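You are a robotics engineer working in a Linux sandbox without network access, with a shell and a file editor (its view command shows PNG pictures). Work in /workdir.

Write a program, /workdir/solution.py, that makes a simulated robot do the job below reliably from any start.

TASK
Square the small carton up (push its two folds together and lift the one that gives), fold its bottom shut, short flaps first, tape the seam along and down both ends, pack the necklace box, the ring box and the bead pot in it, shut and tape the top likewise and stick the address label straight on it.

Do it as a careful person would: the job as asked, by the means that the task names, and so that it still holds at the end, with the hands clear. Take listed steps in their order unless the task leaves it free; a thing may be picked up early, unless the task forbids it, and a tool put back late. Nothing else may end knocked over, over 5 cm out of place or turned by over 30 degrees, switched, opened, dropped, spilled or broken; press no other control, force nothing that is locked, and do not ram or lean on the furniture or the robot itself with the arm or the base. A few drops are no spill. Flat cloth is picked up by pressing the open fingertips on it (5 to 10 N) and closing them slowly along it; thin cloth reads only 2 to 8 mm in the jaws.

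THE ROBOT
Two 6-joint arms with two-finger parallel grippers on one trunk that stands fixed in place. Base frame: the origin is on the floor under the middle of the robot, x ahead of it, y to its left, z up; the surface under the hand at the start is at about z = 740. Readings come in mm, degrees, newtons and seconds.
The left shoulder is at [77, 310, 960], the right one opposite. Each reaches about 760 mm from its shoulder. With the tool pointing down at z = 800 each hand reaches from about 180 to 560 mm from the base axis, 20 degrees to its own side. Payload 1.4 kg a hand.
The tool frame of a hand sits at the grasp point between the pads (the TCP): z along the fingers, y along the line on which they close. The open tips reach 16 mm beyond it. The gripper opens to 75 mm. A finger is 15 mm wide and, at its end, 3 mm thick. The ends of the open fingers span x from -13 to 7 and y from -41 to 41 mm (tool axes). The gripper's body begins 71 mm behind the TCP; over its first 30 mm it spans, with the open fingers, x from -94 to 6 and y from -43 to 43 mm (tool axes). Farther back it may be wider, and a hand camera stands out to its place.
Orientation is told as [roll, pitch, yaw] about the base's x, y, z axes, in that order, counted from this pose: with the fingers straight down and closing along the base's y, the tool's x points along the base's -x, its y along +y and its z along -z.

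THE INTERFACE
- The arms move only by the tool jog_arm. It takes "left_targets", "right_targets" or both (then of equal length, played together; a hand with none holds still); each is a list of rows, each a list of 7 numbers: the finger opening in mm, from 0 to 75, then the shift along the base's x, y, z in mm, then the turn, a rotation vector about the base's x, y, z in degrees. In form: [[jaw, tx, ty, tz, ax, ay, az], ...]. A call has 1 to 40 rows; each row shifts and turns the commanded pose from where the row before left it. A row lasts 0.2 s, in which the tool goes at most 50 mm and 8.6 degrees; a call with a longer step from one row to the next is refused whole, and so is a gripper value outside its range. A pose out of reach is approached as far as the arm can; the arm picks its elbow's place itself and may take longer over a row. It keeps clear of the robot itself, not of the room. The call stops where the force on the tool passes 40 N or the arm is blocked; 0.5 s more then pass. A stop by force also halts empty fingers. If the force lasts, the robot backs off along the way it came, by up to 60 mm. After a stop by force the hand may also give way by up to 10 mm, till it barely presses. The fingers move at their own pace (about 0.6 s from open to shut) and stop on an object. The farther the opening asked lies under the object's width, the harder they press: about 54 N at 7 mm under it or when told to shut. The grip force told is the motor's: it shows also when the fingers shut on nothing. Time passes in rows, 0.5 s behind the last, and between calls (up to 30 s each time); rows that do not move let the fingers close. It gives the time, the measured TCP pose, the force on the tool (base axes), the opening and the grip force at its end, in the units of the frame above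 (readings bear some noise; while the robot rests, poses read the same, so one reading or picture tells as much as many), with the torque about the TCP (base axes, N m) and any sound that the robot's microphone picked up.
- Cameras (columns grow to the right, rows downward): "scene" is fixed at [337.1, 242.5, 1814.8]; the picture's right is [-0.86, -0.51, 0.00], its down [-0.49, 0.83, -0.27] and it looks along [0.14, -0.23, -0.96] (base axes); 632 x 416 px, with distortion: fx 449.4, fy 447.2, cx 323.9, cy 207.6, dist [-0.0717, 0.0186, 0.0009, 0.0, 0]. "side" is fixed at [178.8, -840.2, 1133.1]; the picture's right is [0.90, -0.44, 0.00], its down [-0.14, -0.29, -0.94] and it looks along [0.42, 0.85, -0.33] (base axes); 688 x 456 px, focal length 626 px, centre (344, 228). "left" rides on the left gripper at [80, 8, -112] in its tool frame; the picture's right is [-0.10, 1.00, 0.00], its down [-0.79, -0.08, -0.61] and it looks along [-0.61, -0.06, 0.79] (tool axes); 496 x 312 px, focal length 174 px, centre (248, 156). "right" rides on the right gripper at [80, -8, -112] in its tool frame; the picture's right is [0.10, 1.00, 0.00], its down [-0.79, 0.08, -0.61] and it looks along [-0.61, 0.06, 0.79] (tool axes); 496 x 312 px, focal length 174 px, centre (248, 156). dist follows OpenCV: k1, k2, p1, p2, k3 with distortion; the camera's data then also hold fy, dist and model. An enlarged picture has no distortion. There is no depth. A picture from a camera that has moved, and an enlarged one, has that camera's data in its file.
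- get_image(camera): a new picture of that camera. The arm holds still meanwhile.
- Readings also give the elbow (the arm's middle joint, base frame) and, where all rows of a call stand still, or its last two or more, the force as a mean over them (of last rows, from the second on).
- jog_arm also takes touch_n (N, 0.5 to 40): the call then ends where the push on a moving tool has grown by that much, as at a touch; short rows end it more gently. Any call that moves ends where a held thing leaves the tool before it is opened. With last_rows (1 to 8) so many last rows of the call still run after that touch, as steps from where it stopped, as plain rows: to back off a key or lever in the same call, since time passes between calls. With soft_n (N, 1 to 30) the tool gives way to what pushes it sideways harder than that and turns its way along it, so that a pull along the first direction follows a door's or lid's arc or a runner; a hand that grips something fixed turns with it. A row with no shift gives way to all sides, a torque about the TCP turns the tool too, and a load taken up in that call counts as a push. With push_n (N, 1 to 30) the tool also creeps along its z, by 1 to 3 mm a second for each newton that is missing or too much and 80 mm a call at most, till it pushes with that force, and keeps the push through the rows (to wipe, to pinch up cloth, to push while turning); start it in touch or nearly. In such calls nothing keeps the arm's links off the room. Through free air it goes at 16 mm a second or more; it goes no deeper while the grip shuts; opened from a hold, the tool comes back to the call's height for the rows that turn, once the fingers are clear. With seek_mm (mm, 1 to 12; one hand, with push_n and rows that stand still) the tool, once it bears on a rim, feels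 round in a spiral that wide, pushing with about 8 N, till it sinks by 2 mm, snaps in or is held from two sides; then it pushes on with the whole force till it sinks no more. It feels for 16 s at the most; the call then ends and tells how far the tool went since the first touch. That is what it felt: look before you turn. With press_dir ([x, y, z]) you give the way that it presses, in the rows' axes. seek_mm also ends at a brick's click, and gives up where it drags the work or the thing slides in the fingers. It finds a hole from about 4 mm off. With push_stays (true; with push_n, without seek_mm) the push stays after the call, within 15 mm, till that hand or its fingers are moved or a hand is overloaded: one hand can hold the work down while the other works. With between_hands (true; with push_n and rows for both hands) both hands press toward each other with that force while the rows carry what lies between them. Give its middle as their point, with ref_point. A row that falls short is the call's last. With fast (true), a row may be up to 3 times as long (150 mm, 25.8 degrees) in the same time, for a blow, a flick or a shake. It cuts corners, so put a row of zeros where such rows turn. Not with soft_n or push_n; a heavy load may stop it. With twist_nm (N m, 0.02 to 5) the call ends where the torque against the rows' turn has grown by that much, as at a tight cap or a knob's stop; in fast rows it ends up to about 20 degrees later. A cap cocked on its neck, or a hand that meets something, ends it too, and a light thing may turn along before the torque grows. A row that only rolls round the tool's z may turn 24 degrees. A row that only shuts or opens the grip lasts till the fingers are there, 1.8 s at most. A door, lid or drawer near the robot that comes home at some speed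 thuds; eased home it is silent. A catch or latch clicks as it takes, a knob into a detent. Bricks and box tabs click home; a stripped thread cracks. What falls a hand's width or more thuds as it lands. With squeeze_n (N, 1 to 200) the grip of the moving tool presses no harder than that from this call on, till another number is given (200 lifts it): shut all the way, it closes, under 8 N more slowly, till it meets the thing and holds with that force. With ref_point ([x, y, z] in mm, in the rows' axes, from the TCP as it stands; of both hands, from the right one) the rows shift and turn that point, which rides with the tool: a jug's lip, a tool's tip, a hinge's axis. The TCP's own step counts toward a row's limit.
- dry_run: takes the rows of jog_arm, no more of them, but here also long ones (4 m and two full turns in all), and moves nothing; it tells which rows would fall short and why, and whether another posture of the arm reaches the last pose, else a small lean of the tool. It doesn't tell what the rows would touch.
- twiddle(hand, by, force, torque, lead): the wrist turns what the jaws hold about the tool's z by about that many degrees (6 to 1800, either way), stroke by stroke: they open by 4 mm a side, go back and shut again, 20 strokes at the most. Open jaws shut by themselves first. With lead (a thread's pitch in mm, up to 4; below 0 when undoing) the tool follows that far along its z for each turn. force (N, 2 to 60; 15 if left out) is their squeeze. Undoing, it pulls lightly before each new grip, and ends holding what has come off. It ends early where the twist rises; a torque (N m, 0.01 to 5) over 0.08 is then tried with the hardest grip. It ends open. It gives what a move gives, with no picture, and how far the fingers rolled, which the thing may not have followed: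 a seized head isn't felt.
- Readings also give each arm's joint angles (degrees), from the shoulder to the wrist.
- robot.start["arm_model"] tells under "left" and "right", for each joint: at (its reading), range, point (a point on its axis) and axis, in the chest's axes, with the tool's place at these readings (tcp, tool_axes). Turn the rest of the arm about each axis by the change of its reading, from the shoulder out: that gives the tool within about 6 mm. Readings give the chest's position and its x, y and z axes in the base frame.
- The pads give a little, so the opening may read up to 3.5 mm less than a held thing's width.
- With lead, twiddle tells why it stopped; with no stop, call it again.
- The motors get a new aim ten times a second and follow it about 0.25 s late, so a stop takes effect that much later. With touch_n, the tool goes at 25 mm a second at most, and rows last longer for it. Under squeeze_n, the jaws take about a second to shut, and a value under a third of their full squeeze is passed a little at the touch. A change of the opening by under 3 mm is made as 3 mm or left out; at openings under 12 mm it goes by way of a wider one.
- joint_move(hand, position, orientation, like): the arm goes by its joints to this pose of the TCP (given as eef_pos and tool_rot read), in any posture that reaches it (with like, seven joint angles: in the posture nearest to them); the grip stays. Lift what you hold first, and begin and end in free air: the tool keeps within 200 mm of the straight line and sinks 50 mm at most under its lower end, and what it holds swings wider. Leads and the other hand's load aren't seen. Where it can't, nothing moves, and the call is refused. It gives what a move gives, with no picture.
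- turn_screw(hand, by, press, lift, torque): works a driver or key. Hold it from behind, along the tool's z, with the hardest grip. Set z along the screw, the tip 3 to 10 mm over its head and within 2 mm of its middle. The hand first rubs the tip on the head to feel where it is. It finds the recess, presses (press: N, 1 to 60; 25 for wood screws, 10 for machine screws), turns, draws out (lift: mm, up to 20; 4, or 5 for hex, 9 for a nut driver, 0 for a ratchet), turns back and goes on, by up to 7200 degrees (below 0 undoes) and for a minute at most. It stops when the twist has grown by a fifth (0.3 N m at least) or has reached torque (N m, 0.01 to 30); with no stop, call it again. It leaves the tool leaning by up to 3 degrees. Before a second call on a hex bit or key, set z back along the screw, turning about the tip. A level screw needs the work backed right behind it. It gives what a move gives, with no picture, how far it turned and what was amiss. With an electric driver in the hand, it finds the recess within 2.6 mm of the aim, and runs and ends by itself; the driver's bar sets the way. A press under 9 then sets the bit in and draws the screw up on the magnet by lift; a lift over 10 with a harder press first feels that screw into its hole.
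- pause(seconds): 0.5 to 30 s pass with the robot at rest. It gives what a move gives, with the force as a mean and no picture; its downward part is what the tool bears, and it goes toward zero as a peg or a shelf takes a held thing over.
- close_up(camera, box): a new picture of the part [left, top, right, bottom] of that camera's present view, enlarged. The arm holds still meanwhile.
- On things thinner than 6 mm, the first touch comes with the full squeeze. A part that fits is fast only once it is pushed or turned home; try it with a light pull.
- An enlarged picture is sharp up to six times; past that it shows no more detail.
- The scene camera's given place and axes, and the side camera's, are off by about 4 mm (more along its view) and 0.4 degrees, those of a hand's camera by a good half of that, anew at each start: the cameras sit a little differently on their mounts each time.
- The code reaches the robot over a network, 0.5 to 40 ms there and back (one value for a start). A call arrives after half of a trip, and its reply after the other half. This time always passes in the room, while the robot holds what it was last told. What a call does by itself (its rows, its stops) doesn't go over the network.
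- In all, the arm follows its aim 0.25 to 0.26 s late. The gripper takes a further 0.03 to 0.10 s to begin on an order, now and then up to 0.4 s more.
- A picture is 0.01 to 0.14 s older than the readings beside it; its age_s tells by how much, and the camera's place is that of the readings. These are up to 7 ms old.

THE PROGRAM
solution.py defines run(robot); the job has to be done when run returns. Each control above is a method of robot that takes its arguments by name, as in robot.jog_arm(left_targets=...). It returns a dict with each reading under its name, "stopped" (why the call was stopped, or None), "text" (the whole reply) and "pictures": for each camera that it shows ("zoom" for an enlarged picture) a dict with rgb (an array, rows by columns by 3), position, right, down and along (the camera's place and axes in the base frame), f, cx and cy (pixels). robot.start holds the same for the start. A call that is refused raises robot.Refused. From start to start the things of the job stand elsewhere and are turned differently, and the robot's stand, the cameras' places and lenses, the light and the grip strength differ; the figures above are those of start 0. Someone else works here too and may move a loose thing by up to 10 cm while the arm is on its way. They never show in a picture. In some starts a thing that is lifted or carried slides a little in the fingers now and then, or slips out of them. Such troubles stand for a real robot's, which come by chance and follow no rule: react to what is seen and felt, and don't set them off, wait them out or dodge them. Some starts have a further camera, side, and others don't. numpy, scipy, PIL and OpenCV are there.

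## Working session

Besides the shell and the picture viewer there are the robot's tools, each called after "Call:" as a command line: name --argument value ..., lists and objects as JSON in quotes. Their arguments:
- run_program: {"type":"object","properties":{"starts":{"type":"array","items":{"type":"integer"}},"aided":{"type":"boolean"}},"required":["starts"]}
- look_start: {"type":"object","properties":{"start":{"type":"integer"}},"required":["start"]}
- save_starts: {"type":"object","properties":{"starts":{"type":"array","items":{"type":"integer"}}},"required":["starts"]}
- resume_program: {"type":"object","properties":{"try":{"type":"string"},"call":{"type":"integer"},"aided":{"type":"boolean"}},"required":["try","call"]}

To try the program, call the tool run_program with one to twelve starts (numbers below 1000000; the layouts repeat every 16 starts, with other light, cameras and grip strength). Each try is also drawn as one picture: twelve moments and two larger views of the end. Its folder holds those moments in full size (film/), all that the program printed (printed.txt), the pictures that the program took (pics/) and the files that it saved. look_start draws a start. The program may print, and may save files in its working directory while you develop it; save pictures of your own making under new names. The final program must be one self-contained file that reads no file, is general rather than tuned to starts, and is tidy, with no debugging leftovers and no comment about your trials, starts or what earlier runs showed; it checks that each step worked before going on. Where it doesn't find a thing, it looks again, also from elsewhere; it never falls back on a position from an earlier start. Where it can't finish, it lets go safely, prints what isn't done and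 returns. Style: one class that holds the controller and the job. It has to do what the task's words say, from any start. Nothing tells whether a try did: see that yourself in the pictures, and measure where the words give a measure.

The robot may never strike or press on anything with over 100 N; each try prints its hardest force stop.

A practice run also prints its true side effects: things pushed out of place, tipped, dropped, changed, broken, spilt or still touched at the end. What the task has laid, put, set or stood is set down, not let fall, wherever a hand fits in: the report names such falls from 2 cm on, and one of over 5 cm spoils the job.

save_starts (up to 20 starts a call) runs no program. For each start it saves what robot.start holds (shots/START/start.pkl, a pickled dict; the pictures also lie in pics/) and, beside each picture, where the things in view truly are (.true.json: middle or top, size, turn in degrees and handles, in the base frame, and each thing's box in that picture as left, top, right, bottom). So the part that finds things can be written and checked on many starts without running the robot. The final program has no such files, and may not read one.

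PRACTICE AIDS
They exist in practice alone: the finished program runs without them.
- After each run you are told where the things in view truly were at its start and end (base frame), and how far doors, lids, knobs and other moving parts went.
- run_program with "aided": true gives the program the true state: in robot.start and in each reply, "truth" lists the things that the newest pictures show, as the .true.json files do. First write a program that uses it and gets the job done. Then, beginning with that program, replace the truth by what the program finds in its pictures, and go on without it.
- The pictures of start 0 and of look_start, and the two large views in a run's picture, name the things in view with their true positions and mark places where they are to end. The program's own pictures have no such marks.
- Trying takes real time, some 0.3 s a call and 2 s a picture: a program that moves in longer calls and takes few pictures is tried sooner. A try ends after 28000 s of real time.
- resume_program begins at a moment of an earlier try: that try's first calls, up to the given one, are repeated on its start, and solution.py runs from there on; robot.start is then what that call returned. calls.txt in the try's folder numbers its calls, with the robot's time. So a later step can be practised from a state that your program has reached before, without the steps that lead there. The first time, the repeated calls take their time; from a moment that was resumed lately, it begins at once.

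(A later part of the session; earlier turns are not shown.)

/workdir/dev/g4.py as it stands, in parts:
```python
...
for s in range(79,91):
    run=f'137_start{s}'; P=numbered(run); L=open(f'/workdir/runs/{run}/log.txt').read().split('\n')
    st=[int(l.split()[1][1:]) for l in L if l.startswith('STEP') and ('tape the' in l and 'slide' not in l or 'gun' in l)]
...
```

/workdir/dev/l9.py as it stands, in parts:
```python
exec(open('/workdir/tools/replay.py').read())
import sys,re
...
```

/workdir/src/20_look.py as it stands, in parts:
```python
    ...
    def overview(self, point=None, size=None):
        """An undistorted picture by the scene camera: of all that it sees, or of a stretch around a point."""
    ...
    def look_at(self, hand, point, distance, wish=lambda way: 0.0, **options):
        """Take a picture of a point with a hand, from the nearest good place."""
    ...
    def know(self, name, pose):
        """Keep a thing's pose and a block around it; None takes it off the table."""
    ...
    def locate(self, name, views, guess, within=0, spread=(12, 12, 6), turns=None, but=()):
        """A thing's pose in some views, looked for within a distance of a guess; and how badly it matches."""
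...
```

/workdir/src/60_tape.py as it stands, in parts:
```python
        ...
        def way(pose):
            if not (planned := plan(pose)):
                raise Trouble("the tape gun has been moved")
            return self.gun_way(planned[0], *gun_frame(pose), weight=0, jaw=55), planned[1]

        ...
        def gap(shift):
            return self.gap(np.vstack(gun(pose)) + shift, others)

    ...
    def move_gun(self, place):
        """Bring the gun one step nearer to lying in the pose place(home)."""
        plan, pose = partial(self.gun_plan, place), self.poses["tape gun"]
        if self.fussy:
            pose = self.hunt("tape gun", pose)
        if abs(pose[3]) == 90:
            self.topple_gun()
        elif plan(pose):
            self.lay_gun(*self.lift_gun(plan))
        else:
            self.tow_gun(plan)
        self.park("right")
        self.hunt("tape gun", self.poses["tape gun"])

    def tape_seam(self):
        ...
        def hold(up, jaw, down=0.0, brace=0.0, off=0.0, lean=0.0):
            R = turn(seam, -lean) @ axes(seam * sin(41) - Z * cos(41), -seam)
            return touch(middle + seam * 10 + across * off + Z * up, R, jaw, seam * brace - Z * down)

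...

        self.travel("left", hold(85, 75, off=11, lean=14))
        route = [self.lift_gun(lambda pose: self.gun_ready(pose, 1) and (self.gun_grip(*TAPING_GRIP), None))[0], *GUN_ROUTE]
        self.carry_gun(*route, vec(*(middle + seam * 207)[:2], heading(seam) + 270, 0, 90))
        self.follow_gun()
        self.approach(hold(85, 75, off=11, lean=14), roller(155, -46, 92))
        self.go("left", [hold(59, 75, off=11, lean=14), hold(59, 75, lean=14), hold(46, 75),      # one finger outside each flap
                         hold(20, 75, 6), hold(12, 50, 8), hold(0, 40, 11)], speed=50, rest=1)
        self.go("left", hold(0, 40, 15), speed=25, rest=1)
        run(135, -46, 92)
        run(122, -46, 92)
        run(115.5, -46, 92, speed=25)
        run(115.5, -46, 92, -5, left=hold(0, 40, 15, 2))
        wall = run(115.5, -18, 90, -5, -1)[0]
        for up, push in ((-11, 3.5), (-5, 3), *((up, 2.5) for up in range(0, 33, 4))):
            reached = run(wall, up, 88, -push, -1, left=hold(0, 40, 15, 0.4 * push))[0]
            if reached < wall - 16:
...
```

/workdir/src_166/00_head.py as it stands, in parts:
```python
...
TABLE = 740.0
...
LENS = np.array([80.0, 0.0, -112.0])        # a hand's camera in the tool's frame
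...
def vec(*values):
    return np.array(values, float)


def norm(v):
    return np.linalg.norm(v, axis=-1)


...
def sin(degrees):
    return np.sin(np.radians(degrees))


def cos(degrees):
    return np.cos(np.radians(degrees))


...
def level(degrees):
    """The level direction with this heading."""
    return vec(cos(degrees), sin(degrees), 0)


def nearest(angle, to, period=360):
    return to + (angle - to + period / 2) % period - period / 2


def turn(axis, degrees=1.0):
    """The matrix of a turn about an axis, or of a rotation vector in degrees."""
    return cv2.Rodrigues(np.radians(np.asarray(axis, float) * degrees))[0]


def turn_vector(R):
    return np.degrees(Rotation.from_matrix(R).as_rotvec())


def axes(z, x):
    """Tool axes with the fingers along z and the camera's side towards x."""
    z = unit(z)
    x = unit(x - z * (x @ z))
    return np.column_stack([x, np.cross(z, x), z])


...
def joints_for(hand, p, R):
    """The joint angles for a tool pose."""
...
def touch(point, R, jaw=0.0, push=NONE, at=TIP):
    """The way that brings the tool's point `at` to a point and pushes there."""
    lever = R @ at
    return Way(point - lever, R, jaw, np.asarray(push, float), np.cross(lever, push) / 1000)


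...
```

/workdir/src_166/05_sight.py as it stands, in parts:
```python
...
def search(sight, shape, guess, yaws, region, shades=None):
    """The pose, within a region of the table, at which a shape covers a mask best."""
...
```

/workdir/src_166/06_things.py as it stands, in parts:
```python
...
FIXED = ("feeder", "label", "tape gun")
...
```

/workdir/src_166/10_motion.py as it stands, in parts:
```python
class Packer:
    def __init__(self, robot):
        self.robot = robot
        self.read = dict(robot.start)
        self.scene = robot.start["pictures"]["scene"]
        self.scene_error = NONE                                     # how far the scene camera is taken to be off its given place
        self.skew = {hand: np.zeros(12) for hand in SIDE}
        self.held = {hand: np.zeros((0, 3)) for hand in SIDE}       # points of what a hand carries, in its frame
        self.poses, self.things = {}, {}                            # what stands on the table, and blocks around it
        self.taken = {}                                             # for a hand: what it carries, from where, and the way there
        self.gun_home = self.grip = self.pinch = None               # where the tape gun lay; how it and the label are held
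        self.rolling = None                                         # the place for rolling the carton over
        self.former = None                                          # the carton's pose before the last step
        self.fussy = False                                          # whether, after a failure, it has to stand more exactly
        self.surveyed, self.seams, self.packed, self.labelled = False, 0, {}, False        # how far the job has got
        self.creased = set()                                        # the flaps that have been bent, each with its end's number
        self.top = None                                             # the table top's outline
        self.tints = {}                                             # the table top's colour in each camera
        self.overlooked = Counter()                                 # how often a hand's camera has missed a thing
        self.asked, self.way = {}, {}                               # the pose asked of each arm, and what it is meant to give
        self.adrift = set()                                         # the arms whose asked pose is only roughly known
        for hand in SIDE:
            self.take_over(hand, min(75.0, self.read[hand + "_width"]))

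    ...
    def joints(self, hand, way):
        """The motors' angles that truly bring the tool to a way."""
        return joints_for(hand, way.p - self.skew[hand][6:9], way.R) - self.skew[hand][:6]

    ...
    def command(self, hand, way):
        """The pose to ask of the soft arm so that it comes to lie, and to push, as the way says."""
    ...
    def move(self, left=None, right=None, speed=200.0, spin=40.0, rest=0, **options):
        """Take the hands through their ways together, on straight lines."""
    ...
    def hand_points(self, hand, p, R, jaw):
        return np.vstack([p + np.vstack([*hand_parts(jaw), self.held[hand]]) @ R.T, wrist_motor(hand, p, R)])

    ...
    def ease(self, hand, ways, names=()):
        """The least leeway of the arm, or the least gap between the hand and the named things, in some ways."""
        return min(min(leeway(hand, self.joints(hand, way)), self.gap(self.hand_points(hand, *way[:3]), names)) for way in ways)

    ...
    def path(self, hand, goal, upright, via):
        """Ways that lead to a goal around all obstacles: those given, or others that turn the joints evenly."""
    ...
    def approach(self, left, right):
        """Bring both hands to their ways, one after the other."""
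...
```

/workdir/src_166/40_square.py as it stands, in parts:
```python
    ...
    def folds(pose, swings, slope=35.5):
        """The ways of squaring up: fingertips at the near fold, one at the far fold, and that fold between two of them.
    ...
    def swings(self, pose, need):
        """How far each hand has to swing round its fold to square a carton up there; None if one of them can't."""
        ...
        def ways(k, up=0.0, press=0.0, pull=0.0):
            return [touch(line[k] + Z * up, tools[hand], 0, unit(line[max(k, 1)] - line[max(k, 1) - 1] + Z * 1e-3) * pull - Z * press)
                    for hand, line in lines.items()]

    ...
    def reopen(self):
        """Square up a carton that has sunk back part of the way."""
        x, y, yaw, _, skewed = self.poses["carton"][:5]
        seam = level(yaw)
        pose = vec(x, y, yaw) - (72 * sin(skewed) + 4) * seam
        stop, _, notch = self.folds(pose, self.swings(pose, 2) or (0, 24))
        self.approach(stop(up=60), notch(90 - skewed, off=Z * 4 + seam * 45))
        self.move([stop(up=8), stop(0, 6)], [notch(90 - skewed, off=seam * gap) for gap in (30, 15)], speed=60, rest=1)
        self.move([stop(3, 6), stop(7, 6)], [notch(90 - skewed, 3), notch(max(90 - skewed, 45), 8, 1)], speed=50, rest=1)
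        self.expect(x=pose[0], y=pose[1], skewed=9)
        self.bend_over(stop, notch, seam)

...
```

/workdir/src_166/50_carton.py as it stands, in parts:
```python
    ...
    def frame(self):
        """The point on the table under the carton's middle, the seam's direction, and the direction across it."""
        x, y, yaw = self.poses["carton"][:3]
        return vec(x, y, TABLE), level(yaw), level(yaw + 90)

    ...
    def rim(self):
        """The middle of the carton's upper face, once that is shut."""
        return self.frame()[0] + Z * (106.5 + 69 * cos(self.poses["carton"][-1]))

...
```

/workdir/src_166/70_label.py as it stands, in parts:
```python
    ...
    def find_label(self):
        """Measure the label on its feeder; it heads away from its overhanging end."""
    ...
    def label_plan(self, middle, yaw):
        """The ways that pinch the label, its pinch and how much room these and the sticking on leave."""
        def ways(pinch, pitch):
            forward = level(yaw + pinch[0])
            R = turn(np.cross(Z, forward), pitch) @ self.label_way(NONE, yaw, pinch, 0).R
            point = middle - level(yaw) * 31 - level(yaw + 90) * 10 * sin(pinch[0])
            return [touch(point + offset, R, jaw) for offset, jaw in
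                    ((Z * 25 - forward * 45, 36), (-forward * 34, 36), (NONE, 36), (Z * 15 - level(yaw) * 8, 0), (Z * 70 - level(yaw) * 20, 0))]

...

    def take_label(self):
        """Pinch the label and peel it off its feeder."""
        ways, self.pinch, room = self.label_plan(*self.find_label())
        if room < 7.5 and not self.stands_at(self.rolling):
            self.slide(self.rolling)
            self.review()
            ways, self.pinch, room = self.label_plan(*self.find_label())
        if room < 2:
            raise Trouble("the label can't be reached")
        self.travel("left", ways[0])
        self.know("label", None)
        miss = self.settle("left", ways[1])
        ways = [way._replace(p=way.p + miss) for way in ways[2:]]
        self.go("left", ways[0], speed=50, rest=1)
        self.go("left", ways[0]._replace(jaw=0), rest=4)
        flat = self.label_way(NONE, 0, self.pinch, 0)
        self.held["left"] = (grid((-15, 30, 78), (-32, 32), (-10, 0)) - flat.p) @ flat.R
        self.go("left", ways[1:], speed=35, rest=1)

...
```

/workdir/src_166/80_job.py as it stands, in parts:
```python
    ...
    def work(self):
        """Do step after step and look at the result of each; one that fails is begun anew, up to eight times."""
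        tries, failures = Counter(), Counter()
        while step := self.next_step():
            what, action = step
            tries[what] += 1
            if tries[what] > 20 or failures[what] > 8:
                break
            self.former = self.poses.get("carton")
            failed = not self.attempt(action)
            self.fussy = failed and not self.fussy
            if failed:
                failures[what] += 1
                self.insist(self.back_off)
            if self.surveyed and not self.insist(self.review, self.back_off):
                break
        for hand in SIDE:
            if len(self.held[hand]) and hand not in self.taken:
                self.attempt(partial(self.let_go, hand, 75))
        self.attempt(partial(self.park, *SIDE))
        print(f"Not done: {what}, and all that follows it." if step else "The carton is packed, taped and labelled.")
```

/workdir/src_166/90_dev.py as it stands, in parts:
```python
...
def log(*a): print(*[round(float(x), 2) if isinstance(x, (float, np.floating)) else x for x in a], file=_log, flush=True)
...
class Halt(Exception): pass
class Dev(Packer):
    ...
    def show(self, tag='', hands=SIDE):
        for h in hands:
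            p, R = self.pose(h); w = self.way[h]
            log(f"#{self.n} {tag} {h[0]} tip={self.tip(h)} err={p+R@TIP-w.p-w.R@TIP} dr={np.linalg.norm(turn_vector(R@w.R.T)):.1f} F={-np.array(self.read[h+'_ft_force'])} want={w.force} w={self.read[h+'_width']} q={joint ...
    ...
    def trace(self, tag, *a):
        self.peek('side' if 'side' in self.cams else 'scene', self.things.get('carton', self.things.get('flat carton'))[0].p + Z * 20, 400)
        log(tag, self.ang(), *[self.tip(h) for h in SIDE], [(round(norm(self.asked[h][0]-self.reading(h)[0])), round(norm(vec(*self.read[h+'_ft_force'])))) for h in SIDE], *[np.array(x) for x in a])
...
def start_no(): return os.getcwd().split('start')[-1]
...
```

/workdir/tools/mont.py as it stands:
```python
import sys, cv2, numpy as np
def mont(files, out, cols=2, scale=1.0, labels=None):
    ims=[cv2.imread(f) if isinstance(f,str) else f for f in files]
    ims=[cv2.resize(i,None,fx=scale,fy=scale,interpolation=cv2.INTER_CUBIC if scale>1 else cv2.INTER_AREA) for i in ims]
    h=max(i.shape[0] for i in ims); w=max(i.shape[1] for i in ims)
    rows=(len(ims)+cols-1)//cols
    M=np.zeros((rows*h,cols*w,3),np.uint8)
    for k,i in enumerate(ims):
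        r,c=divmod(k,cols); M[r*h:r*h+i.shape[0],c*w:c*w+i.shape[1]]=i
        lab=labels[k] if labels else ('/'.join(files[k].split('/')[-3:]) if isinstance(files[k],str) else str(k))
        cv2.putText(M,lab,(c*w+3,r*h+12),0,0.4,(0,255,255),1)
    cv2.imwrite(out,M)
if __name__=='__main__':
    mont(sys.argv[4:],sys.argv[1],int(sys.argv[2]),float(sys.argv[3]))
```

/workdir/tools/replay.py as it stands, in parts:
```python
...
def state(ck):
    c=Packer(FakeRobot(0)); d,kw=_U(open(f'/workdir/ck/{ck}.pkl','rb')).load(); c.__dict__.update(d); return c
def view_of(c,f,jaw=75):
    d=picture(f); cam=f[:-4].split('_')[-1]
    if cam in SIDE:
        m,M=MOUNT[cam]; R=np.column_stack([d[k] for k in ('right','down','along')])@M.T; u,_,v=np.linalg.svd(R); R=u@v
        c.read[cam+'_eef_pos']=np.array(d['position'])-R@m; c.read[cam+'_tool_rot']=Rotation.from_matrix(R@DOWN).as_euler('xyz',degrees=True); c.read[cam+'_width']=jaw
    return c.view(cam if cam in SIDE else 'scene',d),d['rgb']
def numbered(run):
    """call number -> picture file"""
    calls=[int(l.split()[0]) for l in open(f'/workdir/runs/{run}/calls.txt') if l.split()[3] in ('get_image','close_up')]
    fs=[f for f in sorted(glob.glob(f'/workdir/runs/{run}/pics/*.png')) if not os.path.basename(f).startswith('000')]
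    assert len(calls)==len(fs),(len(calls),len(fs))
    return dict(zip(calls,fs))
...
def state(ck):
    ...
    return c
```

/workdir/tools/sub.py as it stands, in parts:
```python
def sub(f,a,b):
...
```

```bash
cd /workdir && ls runs/153_start91/pics/000* runs/153_start102/pics/000* runs/166_start115/pics/000* runs/166_start116/pics/000* runs/166_start124/pics/000* | grep side.png; ls ck | grep "^153_91_\|^166_116_6\|^166_124_\|^166_115_[0-9][0-9]\.\|^166_115_15" | tr '\n' ' '; cat dev/split.py; sed -n 105,116p runs/153_start91/calls.txt;  sed -n 620,632p runs/166_start116/calls.txt
```

```text
runs/153_start102/pics/000_side.png
runs/153_start91/pics/000_side.png
runs/166_start115/pics/000_side.png
runs/166_start116/pics/000_side.png
runs/166_start124/pics/000_side.png
153_91_0.pkl 153_91_126.pkl 153_91_139.pkl 153_91_150.pkl 153_91_161.pkl 153_91_172.pkl 153_91_182.pkl 153_91_192.pkl 153_91_211.pkl 153_91_222.pkl 153_91_236.pkl 153_91_247.pkl 153_91_344.pkl 153_91_355.pkl 153_91_366.pkl 153_91_377.pkl 153_91_415.pkl 153_91_42.pkl 153_91_453.pkl 153_91_492.pkl 153_91_502.pkl 153_91_512.pkl 153_91_531.pkl 153_91_545.pkl 153_91_556.pkl 153_91_61.pkl 153_91_651.pkl 153_91_691.pkl 153_91_714.pkl 166_115_151.pkl 166_115_43.pkl 166_115_63.pkl 166_116_62.pkl 166_116_623.pkl 166_116_638.pkl 166_116_653.pkl 166_116_695.pkl 166_124_0.pkl 166_124_102.pkl 166_124_112.pkl 166_124_123.pkl 166_124_133.pkl 166_124_152.pkl 166_124_166.pkl 166_124_177.pkl 166_124_213.pkl 166_124_224.pkl 166_124_322.pkl 166_124_333.pkl 166_124_344.pkl 166_124_355.pkl 166_124_377.pkl 166_124_417.pkl 166_124_44.pkl 166_124_455.pkl 166_124_465.pkl 166_124_475.pkl 166_124_494.pkl 166_124_508.pkl 166_124_519.pkl 166_124_558.pkl 166_124_569.pkl 166_124_63.pkl 166_124_672.pkl 166_124_713.pkl 166_124_735.pkl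 166_124_91.pkl def main(c,n):
    c.restore(CK[n]); c.adrift=set(); mv=c.move
    def move(left=None,right=None,**kw):
        names=[f.name for f in traceback.extract_stack()]
        if SPLIT not in names or 'travel' in names: return mv(left,right,**kw)
        L,R=[[] if w is None else [w] if isinstance(w,Way) else list(w) for w in (left,right)]
        for k in range(max(len(L),len(R))):
            try: mv(L[min(k,len(L)-1)] if L else None,R[min(k,len(R)-1)] if R else None,**kw)
            finally: c.show(hands=[h for h,w in zip(SIDE,(L,R)) if w]); c.trace('   ')
    c.move=move; c.work()
105 184.2 s close_up
106 188.7 s jog_arm
107 194.2 s jog_arm
108 194.2 s close_up
109 195.6 s jog_arm
110 198.2 s jog_arm
111 202.6 s jog_arm
112 204.7 s jog_arm
113 206.7 s jog_arm
114 210.5 s jog_arm
115 212.9 s jog_arm
116 214.4 s jog_arm
620 1218.0 s get_image
621 1222.9 s jog_arm
622 1222.9 s close_up
623 1223.4 s close_up
624 1223.5 s close_up
625 1229.2 s jog_arm
626 1230.3 s jog_arm
627 1231.2 s jog_arm
628 1232.8 s jog_arm
629 1233.8 s jog_arm
630 1236.1 s jog_arm
631 1237.7 s jog_arm
632 1239.0 s jog_arm
```

```bash
cd /workdir && cat > /tmp/t8.py <<'E'
exec(open('/workdir/tools/replay.py').read())
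np.set_printoptions(precision=1,suppress=True,linewidth=200)
for run in sorted(glob.glob('/workdir/runs/1[56][68]_start*')):
    run=os.path.basename(run); s=open(f'/workdir/runs/{run}/log.txt').read()
    import re
    m=re.search(r'STEP #(\d+) \d+s stick the label',s)
    if not m: continue
    n=int(m.group(1)); c=state(f"{run.replace('start','')}_{n}"); fs=numbered(run); f=fs[min(k for k in fs if k>n)]
    v,rgb=view_of(c,f); c.overview=lambda *a:v
    mid,yaw=c.find_label(); ways,pinch,room=c.label_plan(mid,yaw)
    fe=c.poses['feeder']; d=(vec(*fe[:2],0)-mid)@turn(Z,yaw)
    pts=c.hand_points('left',*ways[2][:3]); tips=(ways[2].p+np.array(list(product((-8,7),(-21,-18,18,21),(16,))))@ways[2].R.T-mid)@turn(Z,yaw)
    print(run,'STOP' if 'take_label' in s else '    ',pinch,round(room,1),'pitch',round(np.degrees(np.arcsin(-ways[2].R[2,2]))),'feeder',d[:2],round(nearest(fe[2]-yaw,0,90),1),'gap',round(c.gap(pts,['feeder']),1),'tips',tips.max(axis=0))
E
python3 /tmp/t8.py
```

```text
158_start103      (-10, -1) 19.1 pitch 20 feeder [38.3  0.3] -0.3 gap 14.1 tips [-22.5  10.9  19.7]
158_start104      (-20, 1) 10.5 pitch 20 feeder [36.4 -2.4] 1.0 gap 10.5 tips [-21.9  12.5  19.7]
158_start105      (-10, 1) 15.8 pitch 20 feeder [35.1  6.9] -4.2 gap 11.0 tips [-22.7   9.9  19.7]
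158_start108      (-10, 1) 18.6 pitch 20 feeder [37.7  1.5] -0.4 gap 13.6 tips [-22.7   9.9  19.7]
158_start109      (-20, 1) 14.4 pitch 20 feeder [37.4  3.9] -2.8 gap 12.1 tips [-21.9  12.5  19.7]
158_start110      (-20, -1) 10.9 pitch 20 feeder [35.4  6. ] -2.0 gap 9.6 tips [-21.5  13.4  19.7]
158_start111      (-10, 1) 19.5 pitch 20 feeder [38.5  4.5] -1.6 gap 14.5 tips [-22.7   9.9  19.7]
158_start113      (-60, -1) 6.7 pitch 40 feeder [35.9  2.8] -1.3 gap 1.7 tips [-17.3  24.4  16.1]
158_start114      (-10, 1) 14.6 pitch 20 feeder [33.9  1.1] 0.7 gap 9.6 tips [-22.7   9.9  19.7]
166_start116 STOP (-10, -1) 10.0 pitch 30 feeder [36.   6.8] -2.6 gap 14.6 tips [-19.3  11.4  18.2]
166_start117      (-10, -1) 9.0 pitch 30 feeder [43.7  0.4] -1.5 gap 18.2 tips [-19.3  11.4  18.2]
166_start118      (-10, 1) 18.2 pitch 30 feeder [37.5  0.2] 0.7 gap 16.0 tips [-19.4  10.5  18.2]
166_start119      (-10, -1) 17.4 pitch 20 feeder [36.5  0.7] -1.1 gap 12.4 tips [-22.5  10.9  19.7]
166_start120      (-20, -1) 14.4 pitch 20 feeder [35.9  0.4] 0.6 gap 9.8 tips [-21.5  13.4  19.7]
166_start121      (-10, 1) 13.6 pitch 20 feeder [34.3  1.4] 0.3 gap 10.1 tips [-22.7   9.9  19.7]
166_start122      (-20, 1) 18.1 pitch 20 feeder [38.8  3.6] 1.1 gap 13.1 tips [-21.9  12.5  19.7]
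166_start123      (-10, 1) 13.9 pitch 20 feeder [35.1  1.7] -0.2 gap 11.0 tips [-22.7   9.9  19.7]
166_start124      (-10, 1) 18.5 pitch 20 feeder [37.6  4.1] -0.4 gap 13.5 tips [-22.7   9.9  19.7]
166_start125      (-20, 1) 15.6 pitch 20 feeder [36.2  6. ] -0.5 gap 10.6 tips [-21.9  12.5  19.7]
166_start126      (-20, -1) 10.4 pitch 20 feeder [38.1  5.7] -1.4 gap 12.3 tips [-21.5  13.4  19.7]
```

```bash
cd /workdir && python3 - <<'E'
exec(open('/workdir/tools/sub.py').read())
sub('40_square.py','''        """Square up a carton that has sunk back part of the way."""
        x, y, yaw, _, skewed = self.poses["carton"][:5]
        seam = level(yaw)
''','''        """Square up a carton that has sunk back part of the way; how far shows only from its open end."""
        pose, middle = self.poses["carton"], self.things["carton"][0].p
        views = [self.overview(middle, 700), self.look_at("right", vec(*middle[:2], TABLE + 30), 330, heights=(30, 40, 50),
                                                          wish=lambda way: 0.5 * (way.p + way.R @ LENS)[2] + 60 * abs(way.R[:, 2] @ level(pose[2])))]
        guesses = [(*pose[:2] + 72 * (sin(skewed) - sin(pose[4])) * level(pose[2])[:2], pose[2], 90, skewed, *pose[5:]) for skewed in (30, 45, 60, 75)]
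        found = [self.locate("carton", views, guess, 0, (12, 12, 5, 0, 8)) for guess in guesses]; log('reopen', *[(pose[:5], round(misfit, 3)) for pose, misfit in found])
        self.know("carton", min(found, key=lambda each: each[1])[0])
        x, y, yaw, _, skewed = self.poses["carton"][:5]
        seam = level(yaw)
''')
sub('70_label.py','point = middle - level(yaw) * 31 - ','point = middle - level(yaw) * (31, 34, 28)[self.retry % 3] - ')
sub('60_tape.py','        if self.fussy:\n            pose = self.hunt','        if self.retry:\n            pose = self.hunt')
sub('10_motion.py','''        self.fussy = False                                          # whether, after a failure, it has to stand more exactly
''','''        self.fussy = False                                          # whether, after a failure, it has to stand more exactly
        self.retry = 0                                              # how often the present step has failed before
''')
sub('80_job.py','''            self.former = self.poses.get("carton")
''','''            self.former, self.retry = self.poses.get("carton"), failures[what]
''')
E
cat > dev/a.py <<'E'
CK={'115':'166_115_177','124':'166_124_177'}
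STOP[0]=None
_ns=Dev.next_step
def _count(self,seen=[]):
    seen.append(1)
    if len(seen)>1: _ns(self); log('halt'); raise Halt()
    return _ns(self)
Dev.next_step=_count
_mv=Dev.move; _k=[0]
def _move(self,left=None,right=None,**kw):
    names=[f.name for f in traceback.extract_stack()]
    if 'tape_seam' in names and 'travel' not in names and 'pick' not in names and left is not None:
        _k[0]+=1
        if _k[0]>2: raise Halt()
        try: _mv(self,left,right,**kw)
        finally: self.show('',['left']); self.trace('  ')
        if _k[0]==2:
            for f in (15,15,11,15): _mv(self,self.way['left']._replace(force=-Z*f,torque=self.way['left'].torque*f/norm(self.way['left'].force)),None,speed=25,rest=5); self.show('',['left']); self.trace('  ')
            raise Halt()
        return
    return _mv(self,left,right,**kw)
Dev.move=_move
E
./mk.sh dev/r.py dev/a.py
```

```text
built
```

Call:
resume_program --try "166_start115" --call 177 --aided true

```text
start 115: the program ran to its end; ended at 372 s after 10 calls; force stops 1, the hardest at 40 N; side effects: none; picture: runs/167_start115/film.png
truly, at the start (base frame, mm): small carton middle [449.0, -176.0, 742.0], turned 13.0 degrees; necklace box middle [453.0, 86.0, 753.0], turned -86.0 degrees; small carton inside top [459.0, -220.0, 813.0], turned 13.0 degrees; ring box middle [375.0, 43.0, 758.0], turned -52.0 degrees; bead pot middle [376.0, 126.0, 767.0], turned 144.0 degrees; address label middle [629.0, 96.0, 815.0], turned -112.0 degrees; small carton left top flap middle [401.0, -103.0, 748.0], turned to 0.0 degrees (shut 90.0, open 0.0); small carton left wall middle [420.0, -183.0, 748.0], turned to 2.0 degrees (shut 90.0, open 0.0); small carton front top flap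 middle [429.0, -92.0, 742.0], turned to 0.0 degrees (shut 90.0, open 0.0); small carton left bottom flap middle [438.0, -263.0, 748.0], turned to 0.0 degrees (shut 90.0, open 0.0); small carton front bottom flap middle [468.0, -260.0, 742.0], turned to 0.0 degrees (shut 90.0, open 0.0); small carton back top flap middle [566.0, -61.0, 751.0], turned to 0.0 degrees (shut 90.0, open 0.0); small carton back wall middle [585.0, -145.0, 751.0], turned to 178.0 degrees (shut 90.0, open 0.0); small carton right top flap middle [596.0, -58.0, 744.0], turned to -0.0 degrees (shut 90.0, open 0.0); small carton back bottom flap middle [605.0, -229.0, 751.0], turned to 0.0 degrees (shut 90.0, open 0.0); small carton right bottom flap middle [633.0, -218.0, 744.0], turned to -0.0 degrees (shut 90.0, open 0.0)
truly, at the end (base frame, mm): small carton middle [447.0, -102.0, 742.0], turned -68.0 degrees; necklace box middle [473.0, 175.0, 753.0], turned -86.0 degrees; small carton inside top [405.0, -119.0, 813.0], turned -68.0 degrees; ring box middle [353.0, 219.0, 758.0], turned -9.0 degrees; bead pot middle [368.0, 143.0, 767.0], turned 140.0 degrees; address label middle [629.0, 96.0, 815.0], turned -112.0 degrees; red tape gun middle [505.0, -559.0, 769.0], turned 30.0 degrees; small carton back bottom flap middle [415.0, -253.0, 802.0], turned to 0.5 degrees (shut 90.0, open 0.0); small carton right bottom flap middle [432.0, -286.0, 770.0], turned to 0.0 degrees (shut 90.0, open 0.0)
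truly, parts that move: small carton left top flap turns from 90 (shut) to 0 (open) degrees: 0 at the start, 0 to 0.4 on the way, 0.4 at the end; small carton left wall turns from 90 (shut) to 0 (open) degrees: 2 at the start, 2 to 86.2 on the way, 24 at the end; small carton front top flap turns from 90 (shut) to 0 (open) degrees: 0 at the start, 0 to 0.8 on the way, 0.8 at the end; small carton left bottom flap turns from 90 (shut) to 0 (open) degrees: 0 at the start, 0 to 0 on the way, 0 at the end; small carton front bottom flap turns from 90 (shut) to 0 (open) degrees: 0 at the start, 0 to 2 on the way, 1.1 at the end; small carton back top flap turns from 90 (shut) to 0 (open) degrees: 0 at the start, 0 to 0.1 on the way, 0.1 at the end; small carton back wall turns from 90 (shut) to 0 (open) degrees: 178 at the start, 93.8 to 178 on the way, 156 at the end; small carton right top flap turns from 90 (shut) to 0 (open) degrees: -0 at the start, -0.1 to -0 on the way, -0.1 at the end
trouble: the right arm can't reach its goal
```

Call:
resume_program --try "166_start124" --call 177 --aided true

```text
start 124: the program ran to its end; ended at 470 s after 38 calls; force stops 0; side effects: none; picture: runs/168_start124/film.png
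truly, at the start (base frame, mm): small carton middle [436.0, -63.0, 742.0], turned -106.0 degrees; necklace box middle [336.0, 152.0, 753.0], turned 171.0 degrees; small carton inside top [393.0, -50.0, 813.0], turned -106.0 degrees; ring box middle [367.0, 334.0, 758.0], turned 117.0 degrees; bead pot middle [475.0, 218.0, 767.0], turned -163.0 degrees; address label middle [570.0, 131.0, 815.0], turned -81.0 degrees; small carton back bottom flap middle [313.0, -173.0, 751.0], turned to 0.0 degrees (shut 90.0, open 0.0); small carton front bottom flap middle [353.0, -38.0, 742.0], turned to 0.0 degrees (shut 90.0, open 0.0); small carton left bottom flap middle [365.0, -11.0, 748.0], turned to 0.0 degrees (shut 90.0, open 0.0); small carton right bottom flap middle [309.0, -203.0, 744.0], turned to -0.0 degrees (shut 90.0, open 0.0); small carton back wall middle [396.0, -197.0, 751.0], turned to 178.0 degrees (shut 90.0, open 0.0); small carton left wall middle [444.0, -34.0, 748.0], turned to 2.0 degrees (shut 90.0, open 0.0); small carton back top flap middle [479.0, -221.0, 751.0], turned to 0.0 degrees (shut 90.0, open 0.0); small carton left top flap middle [523.0, -57.0, 748.0], turned to 0.0 degrees (shut 90.0, open 0.0); small carton front top flap middle [519.0, -87.0, 742.0], turned to 0.0 degrees (shut 90.0, open 0.0)
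truly, at the end (base frame, mm): small carton middle [384.0, -169.0, 861.0], turned -40.0 degrees; necklace box middle [336.0, 152.0, 753.0], turned 171.0 degrees; small carton inside top [430.0, -114.0, 906.0], turned -40.0 degrees; ring box middle [367.0, 334.0, 758.0], turned 117.0 degrees; bead pot middle [475.0, 218.0, 767.0], turned -163.0 degrees; address label middle [570.0, 131.0, 815.0], turned -81.0 degrees; red tape gun middle [454.0, -574.0, 769.0], turned 20.0 degrees; small carton front bottom flap middle [401.0, -149.0, 936.0], turned to 48.4 degrees (shut 90.0, open 0.0)
truly, parts that move: small carton back bottom flap turns from 90 (shut) to 0 (open) degrees: 0 at the start, -25.7 to 90.3 on the way, 48.1 at the end; small carton front bottom flap turns from 90 (shut) to 0 (open) degrees: 0 at the start, 0 to 90.3 on the way, 48.4 at the end; small carton left bottom flap turns from 90 (shut) to 0 (open) degrees: 0 at the start, 0 to 134.9 on the way, 87.1 at the end; small carton right bottom flap turns from 90 (shut) to 0 (open) degrees: -0 at the start, -0 to 126.9 on the way, 87.1 at the end; small carton back wall turns from 90 (shut) to 0 (open) degrees: 178 at the start, 45 to 178 on the way, 90.7 at the end; small carton left wall turns from 90 (shut) to 0 (open) degrees: 2 at the start, 2 to 135 on the way, 89.3 at the end; small carton back top flap turns from 90 (shut) to 0 (open) degrees: 0 at the start, 0 to 2 on the way, 1.1 at the end; small carton left top flap turns from 90 (shut) to 0 (open) degrees: 0 at the start, 0 to 0 on the way, 0 at the end
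trouble: an arm was stopped (stopped in row 6 (left hand): the arm was blocked (hand on something outside); the commanded pose is now the measured one)
```

```bash
cd /workdir; for r in 167 168; do cat runs/${r}_start*/log.txt | cut -c1-330; done
```

```text
STEP #177 357s square the carton up
reopen (array([ 482.6, -162.4,  -67.6,   90. ,   67.5]), np.float32(0.048)) (array([ 482.9, -163. ,  -67.5,   90. ,   68.2]), np.float32(0.048)) (array([ 483. , -163.1,  -67.5,   90. ,   68.4]), np.float32(0.048)) (array([ 483. , -163.2,  -67.5,   90. ,   68.8]), np.float32(0.048))
TROUBLE #180 the right arm can't reach its goal ['reopen:1321', 'approach:743', 'travel:730', 'path:691']
   m#186 0.04 [ 486 -172  -68   90   86    0    0    0    0    0]  wall 24.0 bot 0 0 1 0 top 0 0 1 0
STEP #187 371s square the carton up
halt
END cpu 2.31
STEP #177 397s tape the bottom
seen tape gun [ 454.5 -565.4   20.     0.     0. ] 0.03
seen tape gun [ 454.2 -565.2   20.     0.     0. ] 0.02
      t#187 took tape gun 21.8 53.3
      t#in hand [-1.1  2.   1.   0.2  0.1 -0.8] 0.02 [ 1.2  0.6 -0.5]
confirm 0
#194  l tip=[ 454.1 -117.8  917.2] err=[ 2.9 -1.3  1.7] dr=0.7 F=[  0.9   0.4 -11.7] want=[  0.   0. -11.] w=39.4 q=[47. 42. 66. 34. 94.  7.]
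   wall 89.1 bot 90 90 90 90 top 0 0 1 1 [ 454.1 -117.8  917.2] [ 608.9 -210.1 1057.9] [(86, 12), (33, 4)]
   !#196 stopped in row 6 (left hand): the arm was blocked (hand on something outside); the commanded pose is now the measured one
#196  l tip=[ 466.2 -130.   940. ] err=[-0. -0. -0.] dr=0.0 F=[-0.1 -0.3 -3.1] want=[0. 0. 0.] w=40.0 q=[47. 41. 66. 30. 94.  7.]
   wall 89.1 bot 89 88 70 69 top 0 0 1 1 [ 466.2 -130.   940. ] [ 602.5 -211.6 1032.3] [(0, 3), (59, 3)]
TROUBLE #197 an arm was stopped (stopped in row 6 (left hand): the arm was blocked (hand on something outside); the commanded pose is now the measured one) ['tape:1914', 'tape_seam:1876', 'go:609', '_move:2307', 'move:2202', 'move:606', 'play:632']
      t#in hand [-0.6  0.7  1.2 -0.3 -0.  -0.7] 0.02 [ 0.7  1.8 -1.2]
   m#214 0.10 [ 435 -112  -40    0    2   85   85   38   38    0]  wall 89.3 bot 87 87 48 48 top 0 0 1 1
STEP #215 469s tape the bottom
halt
END cpu 2.36
```

```bash
cd /workdir && cat > /tmp/t9.py <<'E'
exec(open('/workdir/tools/replay.py').read())
import re
np.set_printoptions(precision=1,suppress=True,linewidth=200)
out=[]
for f in sorted(glob.glob('/workdir/runs/1[56][368]_start*/log.txt')):
    L=[l for l in open(f).read().split('\n') if l.startswith(('STEP','   m#','TROUBLE'))]
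    row=[]
    for i,l in enumerate(L):
        if l.startswith('STEP') and re.search(r's tape the',l) and i>0 and i+1<len(L):
            g=lambda s: vec(*map(float,re.search(r'\[([^\]]*)\]',s).group(1).split()))[:3]
            if L[i+1].startswith('   m#'): row.append(str((g(L[i+1])-g(L[i-1])).astype(int)))
            else: row.append('T')
    print(f.split('/')[3][4:],*row,end=' | ')
print()
c=state('166_115_177'); pose=vec(483,-163,-67.5); skewed=68; seam=level(pose[2]); pose=pose-(72*sin(skewed)+4)*seam
print(pose,c.swings(pose,2))
for sw in range(8,65,8):
    stop,_,notch=c.folds(pose,(0,sw))
    print(sw,[round(c.ease('right',[w],FIXED),1) for w in (notch(22,off=Z*4+seam*45),notch(22,off=Z*4+seam*25),notch(22),notch(65),notch(135))])
c=state('166_124_177'); middle,seam,across=c.rim(),*c.frame()[1:]
for f in (11,12,12.5,13,15):
    w=touch(middle+seam*10,axes(seam*sin(41)-Z*cos(41),-seam),40,-Z*f); p,R=c.command('left',w); print(f,norm(p-w.p),norm(turn_vector(R@w.R.T)),joints_for('left',p,R)-c.joints('left',w))
E
python3 /tmp/t9.py
```

```text
start100 [-1 -2  0] [ 1 -2  0] | start101 [ 0 -1  0] | start102 [-1 -3  0] [ 1 -1  0] | start91 [ 0 -3  0] [ 1 -1  1] | start92 T T T T T | start93 | start94 [ 0 -3  0] [ 1 -1  0] | start95 [ 0 -5 -1] [ 1 -1  0] | start96 [ 0 -3  0] [ 1 -1  0] | start97 [-4 -2 -1] | start98 [ 0 -4  0] [ 3 -1  0] | start99 [-3 -5 -1] [ 1 -2  0] | start92 [ 0  0 -1] | start103 [-2 -2  0] [-1  1  1] | start104 [-5 -3 -1] [-1  2  0] | start105 [-1  0  0] [ 1 -1  0] | start106 [-1 -4 -1] | start107 [ 0 -2  0] | start108 [-1 -4  0] T [ 0 -1  0] | start109 [ 1 -2 -1] [ 2 -1  0] | start110 T [-1 -3  0] [1 0 0] | start111 [-1 -2 -1] [ 2 -1  0] | start112 T | start113 T T [-1 -1 -1] [0 1 1] | start114 [ 1 -2 -1] [1 1 0] | start112 | start115 | start116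 [ 1 -1  0] [ 1 -1  0] | start117 T [-1  0  0] [-1  1  0] | start118 [ 0 -2 -1] [ 1 -1  0] | start119 [-3 -4 -1] [ 2 -2 -1] | start120 [ 2 -4  2] [ 2 -1  0] | start121 [ 0 -4 -1] [ 2 -2  0] | start122 [-2 -4 -1] [-1  0  0] | start123 [-1 -3 -1] [ 1 -2  0] | start124 T [ 2 -1  0] T [ 1 -1  0] | start125 [ 1 -2  0] [ 1 -1  0] | start126 [-1 -2 -1] T [ 1 -1  1] | start124 | 
[455.9 -97.6 -67.5] [0, 24]
8 [np.float64(-16.2), np.float64(-15.4), np.float64(-13.8), np.float64(-6.3), np.float64(23.0)]
16 [np.float64(-12.0), np.float64(-11.0), np.float64(2.4), np.float64(6.6), np.float64(27.4)]
24 [np.float64(-0.7), np.float64(8.0), np.float64(13.8), np.float64(17.6), np.float64(31.4)]
32 [np.float64(11.8), np.float64(15.9), np.float64(20.1), np.float64(24.7), np.float64(35.1)]
40 [np.float64(18.7), np.float64(21.9), np.float64(25.4), np.float64(29.2), np.float64(38.4)]
48 [np.float64(24.2), np.float64(26.9), np.float64(30.0), np.float64(33.2), np.float64(41.3)]
56 [np.float64(28.8), np.float64(31.2), np.float64(34.0), np.float64(36.7), np.float64(43.9)]
64 [np.float64(32.8), np.float64(34.9), np.float64(37.5), np.float64(39.8), np.float64(43.8)]
11 93.22698694317415 18.632253460860305 [-0.   4.3  2.9  7.6 -0.3 -0. ]
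12 100.40174874484936 19.970455333071214 [ 0.   4.7  3.2  8.3 -0.3 -0.1]
12.5 103.96870603391156 20.640071199934525 [ 0.   4.9  3.3  8.6 -0.4 -0.1]
13 107.52180999582804 21.309986927551297 [-0.   5.1  3.5  9.  -0.4 -0.1]
15 115.39936405360413 22.805770198475056 [ 0.   5.5  3.8  9.7 -0.4 -0.1]
```

```bash
cd /workdir && python3 - <<'E'
exec(open('/workdir/tools/sub.py').read())
sub('40_square.py','''self.folds(pose, self.swings(pose, 2) or (0, 24))
        self.approach(stop(up=60), notch(90 - skewed, off=Z * 4 + seam * 45))
        self.move([stop(up=8), stop(0, 6)], [notch(90 - skewed, off=seam * gap) for gap in (30, 15)], speed=60, rest=1)''','''self.folds(pose, self.swings(pose, 10) or self.swings(pose, 2) or (0, 40))
        self.approach(stop(up=60), notch(90 - skewed, off=Z * 4 + seam * 36))
        self.move([stop(up=8), stop(0, 6)], [notch(90 - skewed, off=seam * gap) for gap in (28, 15)], speed=60, rest=1)''')
s=open('src/60_tape.py').read(); print(s.count('hold(0, 40, 15')); open('src/60_tape.py','w').write(s.replace('hold(0, 40, 15','hold(0, 40, 12.5'))
E
cat > dev/a.py <<'E'
CK={'115':'166_115_177','124':'166_124_177','116':'166_116_623'}
STOP[0]=None
_ns=Dev.next_step
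def _count(self,seen=[]):
    seen.append(1)
    if len(seen)>{'115':3,'124':1}[start_no()]: _ns(self); log('halt'); raise Halt()
    return _ns(self)
Dev.next_step=_count
E
./mk.sh dev/r.py dev/a.py
```

```text
4
built
```

Call:
resume_program --try "166_start115" --call 177 --aided true

```text
start 115: the program ran to its end; ended at 454 s after 37 calls; force stops 0; side effects: none; picture: runs/169_start115/film.png
truly, at the start (base frame, mm): small carton middle [449.0, -176.0, 742.0], turned 13.0 degrees; necklace box middle [453.0, 86.0, 753.0], turned -86.0 degrees; small carton inside top [459.0, -220.0, 813.0], turned 13.0 degrees; ring box middle [375.0, 43.0, 758.0], turned -52.0 degrees; bead pot middle [376.0, 126.0, 767.0], turned 144.0 degrees; address label middle [629.0, 96.0, 815.0], turned -112.0 degrees; small carton left top flap middle [401.0, -103.0, 748.0], turned to 0.0 degrees (shut 90.0, open 0.0); small carton left wall middle [420.0, -183.0, 748.0], turned to 2.0 degrees (shut 90.0, open 0.0); small carton front top flap middle [429.0, -92.0, 742.0], turned to 0.0 degrees (shut 90.0, open 0.0); small carton left bottom flap middle [438.0, -263.0, 748.0], turned to 0.0 degrees (shut 90.0, open 0.0); small carton front bottom flap middle [468.0, -260.0, 742.0], turned to 0.0 degrees (shut 90.0, open 0.0); small carton back top flap middle [566.0, -61.0, 751.0], turned to 0.0 degrees (shut 90.0, open 0.0); small carton back wall middle [585.0, -145.0, 751.0], turned to 178.0 degrees (shut 90.0, open 0.0); small carton right top flap middle [596.0, -58.0, 744.0], turned to -0.0 degrees (shut 90.0, open 0.0); small carton back bottom flap middle [605.0, -229.0, 751.0], turned to 0.0 degrees (shut 90.0, open 0.0); small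 carton right bottom flap middle [633.0, -218.0, 744.0], turned to -0.0 degrees (shut 90.0, open 0.0)
truly, at the end (base frame, mm): small carton middle [408.0, -227.0, 861.0], turned -56.0 degrees; necklace box middle [473.0, 175.0, 753.0], turned -86.0 degrees; small carton inside top [467.0, -187.0, 906.0], turned -56.0 degrees; ring box middle [353.0, 219.0, 758.0], turned -9.0 degrees; bead pot middle [364.0, 150.0, 767.0], turned 137.0 degrees; address label middle [629.0, 96.0, 815.0], turned -112.0 degrees; small carton front bottom flap middle [408.0, -227.0, 948.0], turned to 1.3 degrees (shut 90.0, open 0.0); red tape gun middle [505.0, -559.0, 769.0], turned 30.0 degrees; small carton right bottom flap middle [509.0, -245.0, 921.0], turned to 69.6 degrees (shut 90.0, open 0.0); small carton front top flap middle [408.0, -227.0, 775.0], turned to 1.0 degrees (shut 90.0, open 0.0); small carton right wall middle [526.0, -274.0, 861.0], turned to 87.2 degrees (shut 90.0, open 0.0)
truly, parts that move: small carton left top flap turns from 90 (shut) to 0 (open) degrees: 0 at the start, 0 to 0.4 on the way, 0.4 at the end; small carton left wall turns from 90 (shut) to 0 (open) degrees: 2 at the start, 2 to 135 on the way, 87.2 at the end; small carton front top flap turns from 90 (shut) to 0 (open) degrees: 0 at the start, 0 to 1.8 on the way, 1 at the end; small carton left bottom flap turns from 90 (shut) to 0 (open) degrees: 0 at the start, 0 to 0 on the way, 0 at the end; small carton front bottom flap turns from 90 (shut) to 0 (open) degrees: 0 at the start, 0 to 1.4 on the way, 1.3 at the end; small carton back top flap turns from 90 (shut) to 0 (open) degrees: 0 at the start, 0 to 0.5 on the way, 0.5 at the end; small carton back wall turns from 90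 (shut) to 0 (open) degrees: 178 at the start, 45 to 178 on the way, 92.8 at the end; small carton right top flap turns from 90 (shut) to 0 (open) degrees: -0 at the start, -0.1 to -0 on the way, -0.1 at the end
```

Call:
resume_program --try "166_start124" --call 177 --aided true

```text
start 124: the program ran to its end; ended at 544 s after 98 calls; force stops 0; side effects: none; picture: runs/170_start124/film.png
truly, at the start (base frame, mm): small carton middle [436.0, -63.0, 742.0], turned -106.0 degrees; necklace box middle [336.0, 152.0, 753.0], turned 171.0 degrees; small carton inside top [393.0, -50.0, 813.0], turned -106.0 degrees; ring box middle [367.0, 334.0, 758.0], turned 117.0 degrees; bead pot middle [475.0, 218.0, 767.0], turned -163.0 degrees; address label middle [570.0, 131.0, 815.0], turned -81.0 degrees; small carton back bottom flap middle [313.0, -173.0, 751.0], turned to 0.0 degrees (shut 90.0, open 0.0); small carton front bottom flap middle [353.0, -38.0, 742.0], turned to 0.0 degrees (shut 90.0, open 0.0); small carton left bottom flap middle [365.0, -11.0, 748.0], turned to 0.0 degrees (shut 90.0, open 0.0); small carton right bottom flap middle [309.0, -203.0, 744.0], turned to -0.0 degrees (shut 90.0, open 0.0); small carton back wall middle [396.0, -197.0, 751.0], turned to 178.0 degrees (shut 90.0, open 0.0); small carton left wall middle [444.0, -34.0, 748.0], turned to 2.0 degrees (shut 90.0, open 0.0); small carton back top flap middle [479.0, -221.0, 751.0], turned to 0.0 degrees (shut 90.0, open 0.0); small carton left top flap middle [523.0, -57.0, 748.0], turned to 0.0 degrees (shut 90.0, open 0.0); small carton front top flap middle [519.0, -87.0, 742.0], turned to 0.0 degrees (shut 90.0, open 0.0)
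truly, at the end (base frame, mm): small carton middle [392.0, -173.0, 861.0], turned -37.0 degrees; necklace box middle [336.0, 152.0, 753.0], turned 171.0 degrees; small carton inside top [435.0, -116.0, 906.0], turned -37.0 degrees; ring box middle [367.0, 334.0, 758.0], turned 117.0 degrees; bead pot middle [475.0, 218.0, 767.0], turned -163.0 degrees; address label middle [570.0, 131.0, 815.0], turned -81.0 degrees; red tape gun middle [455.0, -573.0, 769.0], turned 20.0 degrees; small carton front bottom flap middle [413.0, -145.0, 912.0], turned to 90.3 degrees (shut 90.0, open 0.0)
truly, parts that move: small carton back bottom flap turns from 90 (shut) to 0 (open) degrees: 0 at the start, 0 to 90.3 on the way, 90.3 at the end; small carton front bottom flap turns from 90 (shut) to 0 (open) degrees: 0 at the start, 0 to 90.3 on the way, 90.3 at the end; small carton left bottom flap turns from 90 (shut) to 0 (open) degrees: 0 at the start, 0 to 90 on the way, 90 at the end; small carton right bottom flap turns from 90 (shut) to 0 (open) degrees: -0 at the start, -0 to 90 on the way, 90 at the end; small carton back wall turns from 90 (shut) to 0 (open) degrees: 178 at the start, 90.9 to 178 on the way, 90.9 at the end; small carton left wall turns from 90 (shut) to 0 (open) degrees: 2 at the start, 2 to 89.1 on the way, 89.1 at the end; small carton back top flap turns from 90 (shut) to 0 (open) degrees: 0 at the start, 0 to 1.2 on the way, 0.3 at the end; small carton left top flap turns from 90 (shut) to 0 (open) degrees: 0 at the start, 0 to 0 on the way, 0 at the end
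```

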